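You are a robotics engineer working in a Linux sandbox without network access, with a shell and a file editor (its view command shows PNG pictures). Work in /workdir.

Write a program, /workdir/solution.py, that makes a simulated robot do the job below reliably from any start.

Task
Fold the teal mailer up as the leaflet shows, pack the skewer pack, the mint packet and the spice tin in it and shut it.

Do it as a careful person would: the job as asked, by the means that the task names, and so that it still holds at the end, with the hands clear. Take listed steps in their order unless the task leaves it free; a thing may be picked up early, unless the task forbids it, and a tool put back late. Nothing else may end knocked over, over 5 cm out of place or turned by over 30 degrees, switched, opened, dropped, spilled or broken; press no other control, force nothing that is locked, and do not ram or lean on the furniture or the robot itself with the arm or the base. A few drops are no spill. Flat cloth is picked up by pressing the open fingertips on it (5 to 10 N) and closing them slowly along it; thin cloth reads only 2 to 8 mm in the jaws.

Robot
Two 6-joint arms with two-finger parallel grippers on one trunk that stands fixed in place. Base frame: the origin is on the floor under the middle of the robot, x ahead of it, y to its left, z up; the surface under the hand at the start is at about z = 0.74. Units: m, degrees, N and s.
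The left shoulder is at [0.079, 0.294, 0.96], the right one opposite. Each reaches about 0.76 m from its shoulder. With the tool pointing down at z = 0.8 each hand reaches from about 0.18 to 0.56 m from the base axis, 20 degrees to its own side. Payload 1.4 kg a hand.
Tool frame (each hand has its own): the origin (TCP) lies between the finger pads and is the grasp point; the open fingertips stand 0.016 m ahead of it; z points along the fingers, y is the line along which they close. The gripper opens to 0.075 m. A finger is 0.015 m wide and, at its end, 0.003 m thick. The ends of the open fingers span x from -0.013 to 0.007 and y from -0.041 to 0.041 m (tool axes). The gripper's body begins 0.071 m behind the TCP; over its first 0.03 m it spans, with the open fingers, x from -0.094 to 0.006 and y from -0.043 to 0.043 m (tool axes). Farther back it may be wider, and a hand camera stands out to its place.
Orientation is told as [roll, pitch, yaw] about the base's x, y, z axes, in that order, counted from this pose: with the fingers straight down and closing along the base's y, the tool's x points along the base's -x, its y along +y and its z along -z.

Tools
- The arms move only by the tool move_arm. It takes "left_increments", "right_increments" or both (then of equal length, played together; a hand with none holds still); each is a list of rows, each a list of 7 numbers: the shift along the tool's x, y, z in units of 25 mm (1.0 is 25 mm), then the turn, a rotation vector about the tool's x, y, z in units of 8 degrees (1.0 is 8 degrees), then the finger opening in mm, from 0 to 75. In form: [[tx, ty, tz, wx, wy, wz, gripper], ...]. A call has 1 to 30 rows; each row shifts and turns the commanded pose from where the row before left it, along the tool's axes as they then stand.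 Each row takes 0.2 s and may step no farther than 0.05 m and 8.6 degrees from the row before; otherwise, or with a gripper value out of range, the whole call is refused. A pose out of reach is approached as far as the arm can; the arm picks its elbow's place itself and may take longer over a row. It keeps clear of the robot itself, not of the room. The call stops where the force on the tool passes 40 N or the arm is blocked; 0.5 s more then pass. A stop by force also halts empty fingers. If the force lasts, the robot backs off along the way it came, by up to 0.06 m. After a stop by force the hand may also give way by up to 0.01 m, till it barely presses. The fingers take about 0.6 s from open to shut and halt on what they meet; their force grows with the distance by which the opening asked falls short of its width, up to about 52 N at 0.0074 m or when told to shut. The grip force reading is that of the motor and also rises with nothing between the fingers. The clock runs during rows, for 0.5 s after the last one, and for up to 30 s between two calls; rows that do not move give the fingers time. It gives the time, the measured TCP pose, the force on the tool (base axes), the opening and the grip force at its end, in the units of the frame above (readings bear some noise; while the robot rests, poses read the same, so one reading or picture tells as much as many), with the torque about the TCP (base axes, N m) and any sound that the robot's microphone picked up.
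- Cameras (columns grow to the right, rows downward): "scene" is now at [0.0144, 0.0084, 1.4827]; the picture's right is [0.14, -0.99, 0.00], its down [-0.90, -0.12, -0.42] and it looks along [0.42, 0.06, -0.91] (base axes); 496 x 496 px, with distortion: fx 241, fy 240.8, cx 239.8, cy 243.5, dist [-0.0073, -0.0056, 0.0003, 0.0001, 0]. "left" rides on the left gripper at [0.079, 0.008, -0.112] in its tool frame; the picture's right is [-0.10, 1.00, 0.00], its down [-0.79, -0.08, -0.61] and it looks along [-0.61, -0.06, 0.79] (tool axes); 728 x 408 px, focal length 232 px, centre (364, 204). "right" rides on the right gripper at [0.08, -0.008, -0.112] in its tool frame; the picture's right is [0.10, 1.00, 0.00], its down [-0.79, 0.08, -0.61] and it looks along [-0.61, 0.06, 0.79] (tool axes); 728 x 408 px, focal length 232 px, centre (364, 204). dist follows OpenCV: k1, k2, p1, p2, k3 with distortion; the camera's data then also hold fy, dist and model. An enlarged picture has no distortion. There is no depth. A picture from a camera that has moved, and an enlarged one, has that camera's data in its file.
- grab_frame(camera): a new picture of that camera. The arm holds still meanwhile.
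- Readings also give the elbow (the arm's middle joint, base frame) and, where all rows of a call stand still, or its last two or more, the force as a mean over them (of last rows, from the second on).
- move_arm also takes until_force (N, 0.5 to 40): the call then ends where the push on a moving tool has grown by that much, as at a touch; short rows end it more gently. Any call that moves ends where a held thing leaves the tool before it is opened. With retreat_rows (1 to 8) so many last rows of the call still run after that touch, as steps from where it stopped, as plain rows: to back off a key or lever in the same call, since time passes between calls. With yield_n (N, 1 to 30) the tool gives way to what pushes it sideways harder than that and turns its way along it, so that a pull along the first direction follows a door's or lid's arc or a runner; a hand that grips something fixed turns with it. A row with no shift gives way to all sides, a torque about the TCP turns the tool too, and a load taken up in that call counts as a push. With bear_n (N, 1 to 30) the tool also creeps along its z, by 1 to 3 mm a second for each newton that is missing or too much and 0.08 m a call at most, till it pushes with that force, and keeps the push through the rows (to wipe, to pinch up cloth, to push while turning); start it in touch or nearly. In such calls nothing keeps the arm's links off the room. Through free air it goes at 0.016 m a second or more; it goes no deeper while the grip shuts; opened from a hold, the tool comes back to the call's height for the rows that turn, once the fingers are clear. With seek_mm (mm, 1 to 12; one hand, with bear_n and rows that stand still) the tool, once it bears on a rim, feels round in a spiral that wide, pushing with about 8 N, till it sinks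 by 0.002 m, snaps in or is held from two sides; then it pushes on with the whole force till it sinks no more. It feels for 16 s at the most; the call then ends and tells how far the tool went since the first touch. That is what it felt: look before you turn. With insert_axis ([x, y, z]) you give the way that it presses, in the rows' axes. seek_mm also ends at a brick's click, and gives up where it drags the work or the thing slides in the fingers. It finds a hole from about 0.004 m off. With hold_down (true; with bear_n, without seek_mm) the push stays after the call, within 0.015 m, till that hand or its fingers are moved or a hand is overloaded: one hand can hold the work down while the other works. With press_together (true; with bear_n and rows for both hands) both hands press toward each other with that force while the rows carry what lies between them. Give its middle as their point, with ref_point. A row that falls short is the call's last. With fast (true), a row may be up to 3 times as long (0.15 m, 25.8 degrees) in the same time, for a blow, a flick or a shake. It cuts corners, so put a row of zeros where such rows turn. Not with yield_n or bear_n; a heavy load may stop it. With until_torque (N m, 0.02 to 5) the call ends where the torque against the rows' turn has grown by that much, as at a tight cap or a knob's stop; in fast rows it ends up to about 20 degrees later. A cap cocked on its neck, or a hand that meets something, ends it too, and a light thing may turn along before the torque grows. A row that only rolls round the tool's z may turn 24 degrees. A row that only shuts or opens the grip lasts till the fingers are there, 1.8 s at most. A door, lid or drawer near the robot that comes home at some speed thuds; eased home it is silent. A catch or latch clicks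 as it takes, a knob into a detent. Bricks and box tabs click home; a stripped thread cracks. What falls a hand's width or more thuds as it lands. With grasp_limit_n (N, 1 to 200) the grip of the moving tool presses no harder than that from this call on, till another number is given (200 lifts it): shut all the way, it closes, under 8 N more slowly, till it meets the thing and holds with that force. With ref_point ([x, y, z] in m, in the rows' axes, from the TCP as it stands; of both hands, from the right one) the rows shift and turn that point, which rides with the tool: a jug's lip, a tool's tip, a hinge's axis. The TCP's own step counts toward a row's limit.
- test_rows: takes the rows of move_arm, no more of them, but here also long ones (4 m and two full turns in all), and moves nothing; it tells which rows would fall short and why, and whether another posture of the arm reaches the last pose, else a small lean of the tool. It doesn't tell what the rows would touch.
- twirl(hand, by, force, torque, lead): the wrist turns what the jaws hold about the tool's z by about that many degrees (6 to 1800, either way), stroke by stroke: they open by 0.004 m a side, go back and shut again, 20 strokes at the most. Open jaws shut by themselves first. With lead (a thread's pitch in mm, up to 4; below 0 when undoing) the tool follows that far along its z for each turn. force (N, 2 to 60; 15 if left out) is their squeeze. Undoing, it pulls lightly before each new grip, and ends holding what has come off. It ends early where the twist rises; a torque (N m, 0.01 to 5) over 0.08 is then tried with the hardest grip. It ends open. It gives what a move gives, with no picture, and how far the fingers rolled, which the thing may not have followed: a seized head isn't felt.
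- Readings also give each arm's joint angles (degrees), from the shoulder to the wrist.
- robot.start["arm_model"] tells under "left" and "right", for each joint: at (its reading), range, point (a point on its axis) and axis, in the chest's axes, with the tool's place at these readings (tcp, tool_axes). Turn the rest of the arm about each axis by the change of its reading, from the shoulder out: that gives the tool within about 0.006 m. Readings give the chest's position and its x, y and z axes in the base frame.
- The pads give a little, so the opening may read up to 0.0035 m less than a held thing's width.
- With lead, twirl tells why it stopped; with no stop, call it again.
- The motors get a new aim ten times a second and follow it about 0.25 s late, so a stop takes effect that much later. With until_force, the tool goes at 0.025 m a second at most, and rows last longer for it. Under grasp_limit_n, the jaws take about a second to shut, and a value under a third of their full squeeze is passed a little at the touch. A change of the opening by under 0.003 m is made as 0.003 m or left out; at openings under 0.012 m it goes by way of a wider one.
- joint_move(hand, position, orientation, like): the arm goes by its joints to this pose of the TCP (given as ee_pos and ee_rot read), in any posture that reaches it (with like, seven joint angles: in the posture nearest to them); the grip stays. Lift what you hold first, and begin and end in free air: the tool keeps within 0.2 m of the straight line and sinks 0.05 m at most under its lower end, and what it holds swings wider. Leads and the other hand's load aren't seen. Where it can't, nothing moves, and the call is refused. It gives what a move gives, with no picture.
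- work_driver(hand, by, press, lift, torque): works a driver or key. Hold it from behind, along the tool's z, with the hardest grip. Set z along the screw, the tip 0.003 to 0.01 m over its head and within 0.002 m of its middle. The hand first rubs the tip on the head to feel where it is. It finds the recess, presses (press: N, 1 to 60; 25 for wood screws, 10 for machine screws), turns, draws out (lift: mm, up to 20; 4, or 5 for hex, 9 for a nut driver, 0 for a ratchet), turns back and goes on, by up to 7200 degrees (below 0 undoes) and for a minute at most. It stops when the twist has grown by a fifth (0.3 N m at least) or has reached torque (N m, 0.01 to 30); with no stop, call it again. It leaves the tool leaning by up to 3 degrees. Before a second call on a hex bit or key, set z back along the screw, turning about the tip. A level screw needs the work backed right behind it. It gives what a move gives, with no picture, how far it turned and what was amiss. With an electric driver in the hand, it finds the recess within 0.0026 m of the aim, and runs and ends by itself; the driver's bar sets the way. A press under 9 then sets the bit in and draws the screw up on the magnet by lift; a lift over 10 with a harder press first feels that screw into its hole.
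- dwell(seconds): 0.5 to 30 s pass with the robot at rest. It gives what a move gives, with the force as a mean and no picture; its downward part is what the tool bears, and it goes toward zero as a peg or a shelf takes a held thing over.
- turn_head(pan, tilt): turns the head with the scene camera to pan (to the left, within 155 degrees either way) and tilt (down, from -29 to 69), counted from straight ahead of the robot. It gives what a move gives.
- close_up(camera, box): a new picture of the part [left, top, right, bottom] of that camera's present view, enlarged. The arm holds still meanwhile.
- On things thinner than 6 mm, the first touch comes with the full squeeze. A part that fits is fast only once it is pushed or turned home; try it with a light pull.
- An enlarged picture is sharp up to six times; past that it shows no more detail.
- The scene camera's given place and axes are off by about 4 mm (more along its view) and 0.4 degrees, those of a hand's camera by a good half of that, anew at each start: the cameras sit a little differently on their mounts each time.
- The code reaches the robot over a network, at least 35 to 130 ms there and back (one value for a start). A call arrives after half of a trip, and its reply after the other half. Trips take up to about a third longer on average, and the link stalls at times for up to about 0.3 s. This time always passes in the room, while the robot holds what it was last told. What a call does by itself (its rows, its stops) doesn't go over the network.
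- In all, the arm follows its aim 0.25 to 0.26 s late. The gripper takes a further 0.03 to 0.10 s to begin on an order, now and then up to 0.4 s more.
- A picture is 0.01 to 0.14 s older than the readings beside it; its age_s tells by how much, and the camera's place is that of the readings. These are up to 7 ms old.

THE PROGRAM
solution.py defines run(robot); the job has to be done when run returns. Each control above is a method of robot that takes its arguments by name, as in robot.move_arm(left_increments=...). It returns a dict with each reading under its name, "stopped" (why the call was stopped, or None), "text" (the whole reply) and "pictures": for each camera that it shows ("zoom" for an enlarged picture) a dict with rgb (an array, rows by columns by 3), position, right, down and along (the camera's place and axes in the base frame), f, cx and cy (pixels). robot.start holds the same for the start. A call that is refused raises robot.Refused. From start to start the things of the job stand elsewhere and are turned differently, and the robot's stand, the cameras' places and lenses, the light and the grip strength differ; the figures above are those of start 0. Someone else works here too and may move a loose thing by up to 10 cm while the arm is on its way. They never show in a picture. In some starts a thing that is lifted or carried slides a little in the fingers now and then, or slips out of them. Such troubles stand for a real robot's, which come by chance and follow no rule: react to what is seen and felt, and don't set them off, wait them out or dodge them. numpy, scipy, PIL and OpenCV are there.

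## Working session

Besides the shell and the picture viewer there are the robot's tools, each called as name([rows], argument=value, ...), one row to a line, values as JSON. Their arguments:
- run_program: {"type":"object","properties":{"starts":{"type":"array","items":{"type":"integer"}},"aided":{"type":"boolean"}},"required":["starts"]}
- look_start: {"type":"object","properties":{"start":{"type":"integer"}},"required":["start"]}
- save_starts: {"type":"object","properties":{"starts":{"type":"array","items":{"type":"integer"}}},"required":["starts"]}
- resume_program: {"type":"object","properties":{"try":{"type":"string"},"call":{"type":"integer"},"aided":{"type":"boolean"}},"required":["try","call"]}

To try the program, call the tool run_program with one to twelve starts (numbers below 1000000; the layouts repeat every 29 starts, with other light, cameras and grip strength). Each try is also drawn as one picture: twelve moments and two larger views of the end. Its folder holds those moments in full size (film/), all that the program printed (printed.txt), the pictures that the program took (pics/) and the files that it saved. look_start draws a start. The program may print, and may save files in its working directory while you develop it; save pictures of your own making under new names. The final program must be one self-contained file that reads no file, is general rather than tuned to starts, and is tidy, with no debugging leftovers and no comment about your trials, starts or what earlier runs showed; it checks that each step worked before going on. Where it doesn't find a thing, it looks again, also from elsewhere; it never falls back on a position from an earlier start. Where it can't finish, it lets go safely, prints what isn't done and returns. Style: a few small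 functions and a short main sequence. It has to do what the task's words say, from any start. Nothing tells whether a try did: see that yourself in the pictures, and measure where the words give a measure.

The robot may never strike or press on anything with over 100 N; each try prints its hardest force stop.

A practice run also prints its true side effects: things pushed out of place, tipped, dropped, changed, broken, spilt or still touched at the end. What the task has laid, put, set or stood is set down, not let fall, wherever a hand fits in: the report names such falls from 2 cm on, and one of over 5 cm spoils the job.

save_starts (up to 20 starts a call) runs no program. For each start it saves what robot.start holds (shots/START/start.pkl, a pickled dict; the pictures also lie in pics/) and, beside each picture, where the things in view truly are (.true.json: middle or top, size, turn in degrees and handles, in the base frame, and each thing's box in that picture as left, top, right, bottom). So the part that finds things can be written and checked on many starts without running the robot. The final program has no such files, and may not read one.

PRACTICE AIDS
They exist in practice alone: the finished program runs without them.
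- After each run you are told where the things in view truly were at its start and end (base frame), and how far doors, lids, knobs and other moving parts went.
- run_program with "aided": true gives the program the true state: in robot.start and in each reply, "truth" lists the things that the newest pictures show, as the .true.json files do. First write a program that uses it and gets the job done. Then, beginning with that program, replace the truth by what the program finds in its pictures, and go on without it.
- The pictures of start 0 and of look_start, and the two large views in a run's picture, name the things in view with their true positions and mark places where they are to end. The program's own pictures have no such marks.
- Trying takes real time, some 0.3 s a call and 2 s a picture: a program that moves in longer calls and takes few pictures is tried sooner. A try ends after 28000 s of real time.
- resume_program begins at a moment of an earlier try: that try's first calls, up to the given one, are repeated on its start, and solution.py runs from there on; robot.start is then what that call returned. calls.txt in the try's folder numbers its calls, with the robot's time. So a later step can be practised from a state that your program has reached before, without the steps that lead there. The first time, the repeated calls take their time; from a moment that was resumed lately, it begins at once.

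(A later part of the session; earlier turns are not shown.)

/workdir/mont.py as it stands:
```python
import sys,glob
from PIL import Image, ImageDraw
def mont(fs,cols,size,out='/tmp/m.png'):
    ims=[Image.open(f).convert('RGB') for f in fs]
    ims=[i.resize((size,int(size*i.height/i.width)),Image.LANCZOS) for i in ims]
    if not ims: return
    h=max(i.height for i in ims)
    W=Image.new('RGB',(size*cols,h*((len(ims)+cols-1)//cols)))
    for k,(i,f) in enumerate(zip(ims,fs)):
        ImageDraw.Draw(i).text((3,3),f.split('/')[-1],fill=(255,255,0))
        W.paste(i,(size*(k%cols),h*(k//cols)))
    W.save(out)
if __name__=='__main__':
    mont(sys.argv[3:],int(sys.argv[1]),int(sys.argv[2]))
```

```bash
cd /workdir && ls && wc -l dev/*.py && cat b.sh v.sh
```

```text
__pycache__
b.sh
dev
dev_mech_backup
mont.py
pics
runs
shots
solution.py
start0
v.sh
    19 dev/an1.py
    11 dev/an10.py
     9 dev/an11.py
    15 dev/an2.py
    15 dev/an3.py
    41 dev/an4.py
    27 dev/an5.py
    14 dev/an6.py
    12 dev/an7.py
     7 dev/an8.py
    15 dev/an9.py
   115 dev/arm.py
    39 dev/box.py
    26 dev/e1.py
    36 dev/e10.py
    37 dev/e11.py
    18 dev/e12.py
    13 dev/e13.py
    14 dev/e2.py
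    22 dev/e3.py
    31 dev/e4.py
    29 dev/e5.py
    19 dev/e6.py
    14 dev/e7.py
    26 dev/e8.py
    20 dev/e9.py
   224 dev/fold.py
    31 dev/geo.py
    56 dev/kin.py
    55 dev/lab.py
     3 dev/m1.py
    87 dev/mock.py
    24 dev/p1.py
    11 dev/p2.py
     8 dev/p3.py
    12 dev/p4.py
    20 dev/p5.py
    14 dev/p6.py
    16 dev/p7.py
    63 dev/plan.py
    28 dev/top.py
    25 dev/vis.py
  1321 total
#!/bin/bash
# [CK=runs/X/ck_name.pkl] b.sh dev/mX.py : build solution.py and dry-run it
cd /workdir; cat dev/kin.py dev/arm.py dev/vis.py dev/box.py dev/lab.py dev/fold.py "$@" > solution.py
if [ -n "$CK" ]; then echo "CK = '$(base64 -w0 $CK)'" >> solution.py
python3 - <<P
import pickle,os
t=pickle.load(open('$CK','rb'))['t']; d=os.path.dirname('$CK')
L=[l.split() for l in open(d+'/calls.txt')]; print('RESUME',os.path.basename(d),[l[0] for l in L if l[0].isdigit() and abs(float(l[1])-t)<0.06])
P
fi
python3 -m py_compile solution.py && python3 dev/mock.py 2>&1 | tail -${T:-25} | cut -c1-220
#!/bin/bash
cd /workdir; d=$(ls -d runs/* | tail -1); echo $d; cat $d/log.txt; python3 mont.py ${1:-3} ${2:-600} $(ls $d/pics/*.png | grep -v '/000_')
```

```bash
cd /workdir && cat dev/kin.py dev/arm.py
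```

```text
import numpy as np, pickle, time, re
from scipy.spatial.transform import Rotation as Rot
DOWN = np.diag([-1.0, 1.0, -1.0])
JOINTS = [0, 1, 3, 4, 5, 6]
TIP = np.array([0.0, 0.0, 0.016])
def rv(v): return Rot.from_rotvec(v).as_matrix()
def logR(R): return Rot.from_matrix(R).as_rotvec()
def T_of(p, R):
    T = np.eye(4); T[:3, :3] = R; T[:3, 3] = p; return T
def rpy(a): return Rot.from_euler('xyz', a, degrees=True).as_matrix() @ DOWN
def to_rpy(R): return Rot.from_matrix(R @ DOWN).as_euler('xyz', degrees=True)
def read_pose(r, h): return T_of(r[h+'_ee_pos'], rpy(r[h+'_ee_rot']))
def skew(a): return np.array([[0,-a[2],a[1]],[a[2],0,-a[0]],[-a[1],a[0],0]])
class Chain:
    def __init__(s, start, h):
        m = start['arm_model'][h]; c = np.array(start['chest position'])
        s.at = np.radians(m['at'])[JOINTS]
        s.range = np.radians(m['range'])[JOINTS]
        s.point = np.array(m['point'])[JOINTS] + c
        s.axis = np.array(m['axis'])[JOINTS]; s.axis /= np.linalg.norm(s.axis, axis=1)[:, None]
        s.K = [skew(a) for a in s.axis]
        s.tool = T_of(np.array(m['tcp']) + c, Rot.from_matrix(np.array(m['tool_axes']).T).as_matrix())
    def fk(s, q, jac=False, pts=False):
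        R = np.eye(3); t = np.zeros(3); A = []; P = []
        for i in range(6):
            A.append(R @ s.axis[i]); P.append(R @ s.point[i] + t)
            d = q[i] - s.at[i]; K = s.K[i]
            Ri = np.eye(3) + np.sin(d) * K + (1 - np.cos(d)) * K @ K
            t = t + R @ (s.point[i] - Ri @ s.point[i]); R = R @ Ri
        T = T_of(t, R) @ s.tool
        if pts: return T, np.array(P)
        if not jac: return T
        A = np.array(A)
        return T, np.vstack([np.cross(A, T[:3, 3] - np.array(P)).T, A.T])
    def ik(s, T, q, low=None, high=None):
        """joints that put the fingertips where T has them, and turn the hand as near to T as they can"""
        low = s.range[:, 0] if low is None else low; high = s.range[:, 1] if high is None else high
        q = np.clip(q, low, high); weight = np.array([1, 1, 1, .01, .01, .01])
        for _ in range(60):
            F, J = s.fk(q, True); lever = F[:3, :3] @ TIP
            J[:3] -= skew(lever) @ J[3:]; J *= weight[:, None]
            e = np.r_[T[:3, 3] + T[:3, :3] @ TIP - F[:3, 3] - lever, logR(T[:3, :3] @ F[:3, :3].T)] * weight
            for _ in range(2):
                dq = np.linalg.solve(J.T @ J + 1e-7 * np.eye(6), J.T @ e)
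                J[:, ((q <= low) & (dq < 0)) | ((q >= high) & (dq > 0))] = 0
            if np.abs(dq).max() < 1e-4: break
            q = np.clip(q + dq * min(1, 0.2 / np.abs(dq).max()), low, high)
        return q, np.linalg.norm(e[:3]), np.degrees(np.linalg.norm(e[3:]) * 100)
def lerp(A, B, t):
    return T_of(A[:3, 3] + t * (B[:3, 3] - A[:3, 3]), A[:3, :3] @ rv(t * logR(A[:3, :3].T @ B[:3, :3])))
def dist(A, B): return np.linalg.norm(A[:3, 3] - B[:3, 3]), np.degrees(np.linalg.norm(logR(A[:3, :3].T @ B[:3, :3])))
def row(A, B, w):
    return [*map(float, A[:3, :3].T @ (B[:3, 3] - A[:3, 3]) / 0.025), *map(float, np.degrees(logR(A[:3, :3].T @ B[:3, :3])) / 8), float(w)]
def line(A, B, step=0.03, turn=7.0):
    d, a = dist(A, B); n = max(1, int(np.ceil(max(d / step, a / turn))))
    return [lerp(A, B, (i + 1) / n) for i in range(n)]
BAND = np.radians([[0.32, 1.0, 0.65, 1.2, 0.9, 0.9], [-0.52, -1.2, -1.15, -1.0, -1.1, -1.2]])
STIFF = np.array([80., 80, 80, 10, 10, 10])
MARGIN = np.radians([[3, 3, 3, 3, 3, 3], [-3, -3, -3, -3, -3, -3]])
class Unreachable(Exception): pass
class Stopped(Exception): pass
class Arm:
    def __init__(s, start, side):
        s.side = side; s.sign = 1 if side == 'left' else -1
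        s.chain = Chain(start, side); s.off = np.zeros(6); s.lean = np.zeros(6); s.band = BAND.copy()
        s.width = 1000 * start[side + '_width']; s.push = np.zeros(3)
        s.read(start); s.resync()
    def read(s, r):
        s.reply = r; s.q = np.radians(r[s.side + '_joint angles'])[JOINTS]
        s.opening = r[s.side + '_width']; s.force = np.array(r[s.side + '_wrist_force'])
    def resync(s):
        s.cmd = read_pose(s.reply, s.side); s.aim = s.q.copy(); s.sent = s.q.copy(); s.lean[:] = 0; s.push = np.zeros(3); s.extra = np.zeros(6)
    def pose(s): return s.chain.fk(s.q + s.off)
    def goal(s): return s.chain.fk(s.aim + s.off)
    def joints(s, T, q=None):
        low, high = s.chain.range.T + s.off + MARGIN
        q, miss, turn = s.chain.ik(T, (s.aim if q is None else q) + s.off, low, high)
        q = q - s.off; s.turned = turn
        if miss > 1e-3 or turn > 25:
            raise Unreachable(f'{s.side} {T[:3,3].round(3).tolist()} {to_rpy(T[:3,:3]).round()} q {np.degrees(q).round()} e {miss:.4f} {turn:.0f}')
        return q
    def command(s, q, push):
        s.lean = np.clip(s.lean + (q - s.aim) / np.radians(0.05), -1, 1); s.aim = q; s.push = push
        J = s.chain.fk(q, True)[1]
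        s.sent = q + np.where(s.lean > 0, s.band[0], -s.band[1]) * s.lean + J[:3].T @ push / STIFF + s.extra
        s.sent = np.clip(s.sent, *(s.chain.range.T + MARGIN / 4))
        return s.chain.fk(s.sent)
    def learn(s, before):
        moved = s.q - before
        for j in range(6):
            k = int(s.lean[j] < 0); lag = s.sent[j] - s.q[j]
            if abs(s.lean[j]) == 1 and (moved[j] * s.lean[j] > 0.002 or (s.aim[j] - s.q[j]) * s.lean[j] > 0.002):
                s.band[k, j] = np.clip(lag, BAND[k, j] - 0.025, BAND[k, j] + 0.025)
class Rig:
    def __init__(s, robot, start):
        s.robot = robot; s.heard = ''; s.start = s.last = start; s.left = Arm(start, 'left'); s.right = Arm(start, 'right'); s.arms = [s.left, s.right]
    def take(s, r):
        s.last = r; s.heard += ''.join(str(r[k]) for k in r if 'sound' in k or 'heard' in k)
        for a in s.arms: a.read(r)
        return r
    def play(s, tracks, **kw):
        """tracks: {arm: [(joints, width, push), ...]}"""
        n = max(map(len, tracks.values())); rows = {a: [] for a in tracks}; source = []
        for i in range(n):
            nxt = {}
            for a, t in tracks.items():
                q, a.width, push = t[min(i, len(t) - 1)]
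                nxt[a] = a.command(q, push)
            k = max(len(line(a.cmd, T, 0.048, 8.4)) for a, T in nxt.items()); source += [i] * k
            for a, T in nxt.items():
                Ts = [lerp(a.cmd, T, j / k) for j in range(k + 1)]
                rows[a] += [row(A, B, a.width) for A, B in zip(Ts, Ts[1:])]; a.cmd = T
        for i in range(0, len(source), 30):
            r = s.take(s.robot.move_arm(**{a.side + '_increments': x[i:i + 30] for a, x in rows.items()}, **kw))
            short = [k for k in r if 'reach' in k]
            for k in r:
                if 'sound' in k or 'heard' in k: log('SOUND', r['time_s'], r[k])
            if r['stopped'] or short:
                log('STOP', (r['stopped'] or '')[:90], [r[k] for k in short], [(np.degrees(a.q), np.degrees(a.aim), a.force, 1000 * a.pose()[:3, 3]) for a in tracks])
                rest = {a: [(a.aim, a.width, a.push)] for a in s.arms}
                for a in s.arms: s.relax(a)
                if 'left the tool' not in (r['stopped'] or ''): raise Stopped(r['stopped'] or short)
                done = source[min(i + int(re.search(r'row (\d+)', r['stopped'])[1]), len(source)) - 1]
                return s.play({**rest, **{a: t[done:] or t[-1:] for a, t in tracks.items()}}, **kw)
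        return True
    def relax(s, arm):
        """aim the arm at the pose where it is"""
        r = arm.reply; side = arm.side
        try: s.take(s.robot.joint_move(hand=side, position=r[side + '_ee_pos'], orientation=r[side + '_ee_rot'], like=r[side + '_joint angles']))
        except s.robot.Refused as e: log('refused', e)
        arm.resync(); arm.cmd = read_pose(r, side)
    def track(s, arm, poses, width=None, push=(0, 0, 0), step=0.025, turn=6.0):
        out = []; A = arm.goal(); q = arm.aim; width = arm.width if width is None else width
        for B in poses:
            for T in line(A, B, step, turn):
                q = arm.joints(T, q); out.append((q, width, np.array(push, float)))
            A = B
        return out
    def go(s, arm, *poses, **kw): arm.extra = 0 * arm.extra; return s.play({arm: s.track(arm, poses, **kw)})
    def reach(s, arm, *poses, tol=0.0012, **kw):
        before = arm.q; ok = s.go(arm, *poses, **kw)
        for i in range(4):
            if not ok: break
            arm.learn(before); before = arm.q
            d, a = dist(arm.pose(), arm.goal())
            if d < tol and a < 0.8: break
            e = arm.aim - arm.q
            arm.lean = np.where(np.abs(e) > 0.0015, np.sign(e), arm.lean)
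            ok = s.play({arm: [(arm.aim, arm.width, arm.push)]})
        return ok
    def settle(s, arm, rounds=3):
        """lean harder till the hand is at its aim"""
        for _ in range(rounds):
            if dist(arm.pose(), arm.goal())[0] < 0.0012: break
            arm.extra = arm.extra + 0.9 * (arm.aim - arm.q)
            if not s.play({arm: [(arm.aim, arm.width, arm.push)]}): break
    def touch(s, arm, tip=TIP, step=0.004):
        """lower the hand till it stops following"""
        height = lambda T: (T[:3, :3] @ tip + T[:3, 3])[2]
        trail = [height(arm.pose())]
        for _ in range(8):
            s.go(arm, shifted(arm.goal(), [0, 0, -step]), step=0.002); trail.append(height(arm.pose()))
            if trail[-2] - trail[-1] < 0.3 * step and trail[-1] - height(arm.goal()) > 0.0045:
                arm.aim = arm.q.copy(); return True
        return False
def shifted(T, d): return T_of(T[:3, 3] + d, T[:3, :3])
def tool(p, z, x, tip=TIP):
    """pose with the tool point `tip` at p, fingers along z, camera side toward x"""
    z = np.array(z, float) / np.linalg.norm(z); x = np.array(x, float); x = x - z * (x @ z); x /= np.linalg.norm(x)
    R = np.array([x, np.cross(z, x), z]).T
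    return T_of(np.array(p) - R @ tip, R)
```

```bash
cd /workdir && cat dev/vis.py dev/box.py dev/lab.py dev/m1.py
```

```text
import cv2
def half_outline():
    arc = [(-131.5 + 11*np.cos(a), 11*np.sin(a)) for a in np.linspace(0, np.pi/2, 5)]
    return arc + [(-131.5,100),(-129.5,101),(-128,132),(-113,157),(-64,157),(-63,174),(-59,174.5),(-58.5,181),(-56,249),
      (56,249),(58.5,181),(59,174.5),(63,174),(64,157),(113,157),(128,132),(130,100),(135,93),(138,103),(142,112),(149,122),(160,135),(175,146.5),(187,153.5),(224,153.5),(247,93),(252,92),(253,87.5),(300,87.5),(310,83),(316,76),(318,67),(318,0)]
def outline(step=4.0):
    h = half_outline(); P = np.array(h + [(u,-v) for u,v in h[-2:0:-1]])
    pts=[]; nrm=[]
    for a,b in zip(P, np.roll(P,-1,0)):
        L=np.linalg.norm(b-a); n=int(L/step)
        for i in range(n):
            pts.append(a+(b-a)*(i+.5)/n); nrm.append([-(b-a)[1]/L,(b-a)[0]/L])
    return P/1000, np.array(pts)/1000, np.array(nrm)
def cam_T(p): return T_of(p['position'], Rot.from_matrix(np.array([p['right'],p['down'],p['along']]).T).as_matrix())
def project(p, X, T=None):
    T = cam_T(p) if T is None else T
    d = (np.asarray(X) - T[:3,3]) @ T[:3,:3]
    z = np.maximum(d[...,2], 1e-3); x = d[...,0]/z; y = d[...,1]/z
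    if 'dist' in p:
        k1,k2,p1,p2,k3 = p['dist']; r2 = np.minimum(x*x+y*y,3); k = 1+k1*r2+k2*r2**2+k3*r2**3
        x, y = x*k+2*p1*x*y+p2*(r2+2*x*x), y*k+p1*(r2+2*y*y)+2*p2*x*y
    return np.stack([p['cx']+p['f']*x, p['cy']+p.get('fy',p['f'])*y], -1)
def tealness(rgb):
    c = cv2.GaussianBlur(rgb.astype('f4'),(0,0),0.7)
    return (c[...,1]+c[...,2]-2*c[...,0])/(c.sum(-1)+30)
def mirrored(half): return half + [(u, -v) for u, v in half[::-1]]
# name: parent, hinge point, direction from the hinge to the free end, outline (mm, flat blank)
PANELS = {
    'base': (None, None, None, mirrored([(-61.5, 103), (61.5, 103)])),
    'front': ('base', (-61.5, 0), (-1, 0), mirrored([(-120.5, 0.1), (-123.7, 7.8), (-131.5, 11), (-131.5, 100), (-61.5, 100)])),
    'back': ('base', (61.5, 0), (1, 0), mirrored([(61.5, 100), (131.5, 100)])),
    'lid': ('back', (131.5, 0), (1, 0), mirrored([(131.5, 91.5), (252, 91.5)])),
    'tuck': ('lid', (252, 0), (1, 0), mirrored([(252, 87.5), (300, 87.5), (310, 83), (316, 76), (318, 67)]))}
for _s in (1, -1):
    for _name, _parent, _v, _shape in (
            ('front ear', 'front', 100, [(-64, 100), (-129.5, 100), (-128, 132), (-113, 157), (-64, 157)]),
            ('back ear', 'back', 100, [(64, 100), (129.5, 100), (128, 132), (113, 157), (64, 157)]),
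            ('wing', 'lid', 91.5, [(135, 91.5), (138, 103), (142, 112), (149, 122), (160, 135), (175, 146.5), (187, 153.5), (224, 153.5), (247, 91.5)]),
            ('outer', 'base', 103, [(-63, 103), (-63, 174), (63, 174), (63, 103)]),
            ('top', ('outer', _s), 174, [(-59, 174), (-59, 181), (59, 181), (59, 174)]),
            ('inner', ('top', _s), 181, [(-58.5, 181), (-56, 249), (56, 249), (58.5, 181)])):
        PANELS[_name, _s] = (_parent, (0, _s * _v), (0, _s), [(u, _s * v) for u, v in _shape])
class Mailer:
    def __init__(s, place):
        s.place = place; s.angle = {n: 0.0 for n in PANELS}
    def frame(s, name, bent={}):
        parent, hinge, out, _ = PANELS[name]
        if parent is None: return s.place
        R = rv(np.radians(bent.get(name, s.angle[name])) * np.array([out[1], -out[0], 0])); h = np.array([*hinge, 1.5]) / 1000
        return s.frame(parent, bent) @ T_of(h - R @ h, R)
    def point(s, p, name='base', bent={}):
        F = s.frame(name, bent); return F[:3, :3] @ np.array(p) / 1000 + F[:3, 3]
    def way(s, d, name='base', bent={}): return s.frame(name, bent)[:3, :3] @ np.array(d, float)
    def local(s, X): return (np.asarray(X) - s.place[:3, 3]) @ s.place[:3, :3] * 1000
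    def tool(s, p, z, x, tip=TIP, name='base', bent={}): return tool(s.point(p, name, bent), s.way(z, name, bent), s.way(x, name, bent), tip)
    def hand(s, p, lean, tip=TIP): return s.tool(p, *zx(*lean), tip)
UP = np.array([0, 0, 1.0])
def zx(az, tilt, roll):
    az, tilt, roll = np.radians([az, tilt, roll]); h = np.array([np.cos(az), np.sin(az), 0]); z = np.sin(tilt) * h - np.cos(tilt) * UP
    return z, np.cos(roll) * (-np.cos(tilt) * h - np.sin(tilt) * UP) + np.sin(roll) * np.cross(UP, h)
def pinch_pose(box, name, bent, p, heading, side):
    """pose with the fingertips on both faces of a panel at p; heading: the fingers' way in the flat blank"""
    z = np.array([np.cos(np.radians(heading)), np.sin(np.radians(heading)), 0])
    return box.tool((*p, 1.5), z, side * np.cross(UP, z), TIP, name, bent)
CK = ''
np.set_printoptions(precision=1, suppress=True, linewidth=200)
OFF0 = {'left': [0.82, -3.55, 5.26, -5.98, 0.34, -0.52], 'right': [0.6, -1.65, 2.81, -2.22, 1.68, 2.3]}
NAMES = {'front wall': 'front', 'back wall': 'back', 'lid': 'lid', 'tuck flap': 'tuck'}
for _w, _s in (('left', 1), ('right', -1)):
    for _a, _b in (('front ear',) * 2, ('back ear',) * 2, ('outer wall', 'outer'), ('wall top', 'top'), ('inner wall', 'inner'), ('lid wing', 'wing')): NAMES[f'{_w} {_a}'] = (_b, _s)
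def short(n): return n if isinstance(n, str) else 'rl'[n[1] > 0] + ''.join(w[0] for w in n[0].split()).upper()
def truth(r): return {t['name'].replace('teal mailer ', ''): t for t in r.get('truth', [])}
def true_box(g, box=None):
    T = truth(g.last); box = box or Mailer(np.eye(4))
    if 'teal mailer' in T:
        t = T['teal mailer']; box.place = T_of([*t['centre'][:2], 0.74], rv([0, 0, np.radians(t['yaw'] + 90)]))
    for k, n in NAMES.items():
        if k in T: box.angle[n] = T[k]['now']
    return box
SEEN = {}
def say(g, tag, arm=None, box=None, tip=TIP):
    T = truth(g.last); m = T.get('teal mailer'); now = {short(n): round(T[k]['now']) for k, n in NAMES.items() if k in T}
    if m: now.update(x=round(m['centre'][0] * 1000), y=round(m['centre'][1] * 1000), yaw=round(m['yaw'] + 90), tilt=m['tilt'])
    s = ' '.join(f'{k}={v}' for k, v in now.items() if abs(SEEN.get(k, 0) - v) > (k in 'xy' or abs(v) < 4))
    SEEN.update({k: v for k, v in now.items() if abs(SEEN.get(k, 0) - v) > (k in 'xy' or abs(v) < 4)})
    x = ''; ints = lambda v: ','.join(str(round(a)) for a in v)
    if arm is not None:
        at = lambda P: box.local(P[:3, 3] + P[:3, :3] @ tip)
        x = f"p{ints(at(arm.pose()))} e{ints(at(arm.pose()) - at(arm.goal()))} r{ints(np.degrees(logR(arm.pose()[:3, :3] @ arm.goal()[:3, :3].T)))} F{ints(arm.force)}" + (f' w{arm.opening*1000:.1f}' if abs(arm.opening * 1000 - arm.width) > 0.4 else '')
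    snd = [v for k, v in g.last.items() if 'sound' in k or 'heard' in k]
    log(f"{g.last.get('time_s'):.0f} {tag} {s} | {x} {snd or ''}")
def zoom(g, X=(0.44, 0.01, 0.78), half=75):
    u, v = project(g.robot.start['pictures']['scene'] if 'scene' in g.robot.start.get('pictures', {}) else SCENE0, X)
    return g.robot.close_up(camera='scene', box=[int(u-half), int(v-half), int(u+half), int(v+half)])
SCENE0 = dict(position=[0.0144, 0.0084, 1.4827], right=[0.14, -0.99, 0.0], down=[-0.9, -0.12, -0.42], along=[0.42, 0.06, -0.91], f=241, cx=240, cy=243)
def log(*a):
    with open('log.txt', 'a') as f: print(*a, file=f)
def lab(robot):
    ck = pickle.loads(__import__('base64').b64decode(CK)) if CK else None
    g = Rig(robot, ck['start'] if ck else robot.start); g.take(robot.start)
    for a in g.arms: a.off = np.radians(OFF0[a.side])
    g.box = true_box(g)
    if ck:
        for a, d in zip(g.arms, ck['arms']): a.__dict__.update(d)
        g.box.__dict__.update(ck['box']); g.more = ck['more']
    return g, g.left, g.right, g.box
MOUNT = {h: T_of([x, y, -0.112], Rot.from_matrix(np.array([[-0.1 * s, 1, 0], [-0.79, -0.08 * s, -0.61], [-0.61, -0.06 * s, 0.79]]).T).as_matrix()) for h, x, y, s in (('left', .079, .008, 1), ('right', .08, -.008, -1))}
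def peek(g, arm, X, half=34):
    u, v = project(dict(f=232, cx=364, cy=204), X, arm.pose() @ MOUNT[arm.side])
    u = np.clip(u, half, 728 - half); v = np.clip(v, half, 408 - half)
    return g.robot.close_up(camera=arm.side, box=[int(u-half), int(v-half), int(u+half), int(v+half)])
def at(arm, tip=TIP): return arm.pose()[:3, 3] + arm.pose()[:3, :3] @ tip
TRACE = {}
def trace(q, bent): TRACE[q.tobytes()] = bent
def save(g, name):
    pickle.dump(dict(t=g.last['time_s'], start={k: v for k, v in g.start.items() if k != 'pictures'}, arms=[{k: v for k, v in a.__dict__.items() if k not in ('chain', 'reply')} for a in g.arms], box=g.box.__dict__, more=getattr(g, 'more', None)), open(f'ck_{name}.pkl', 'wb'))
def check(ok, what):
    if not ok and not MOCK: log('FAILED', what); raise SystemError(what)
MOCK = __import__('os').getcwd() == '/tmp'
def run(robot):
    g, L, R, box = lab(robot); log(box.angle, box.place[:3, 3] * 1000)
    shut(g, box)
```

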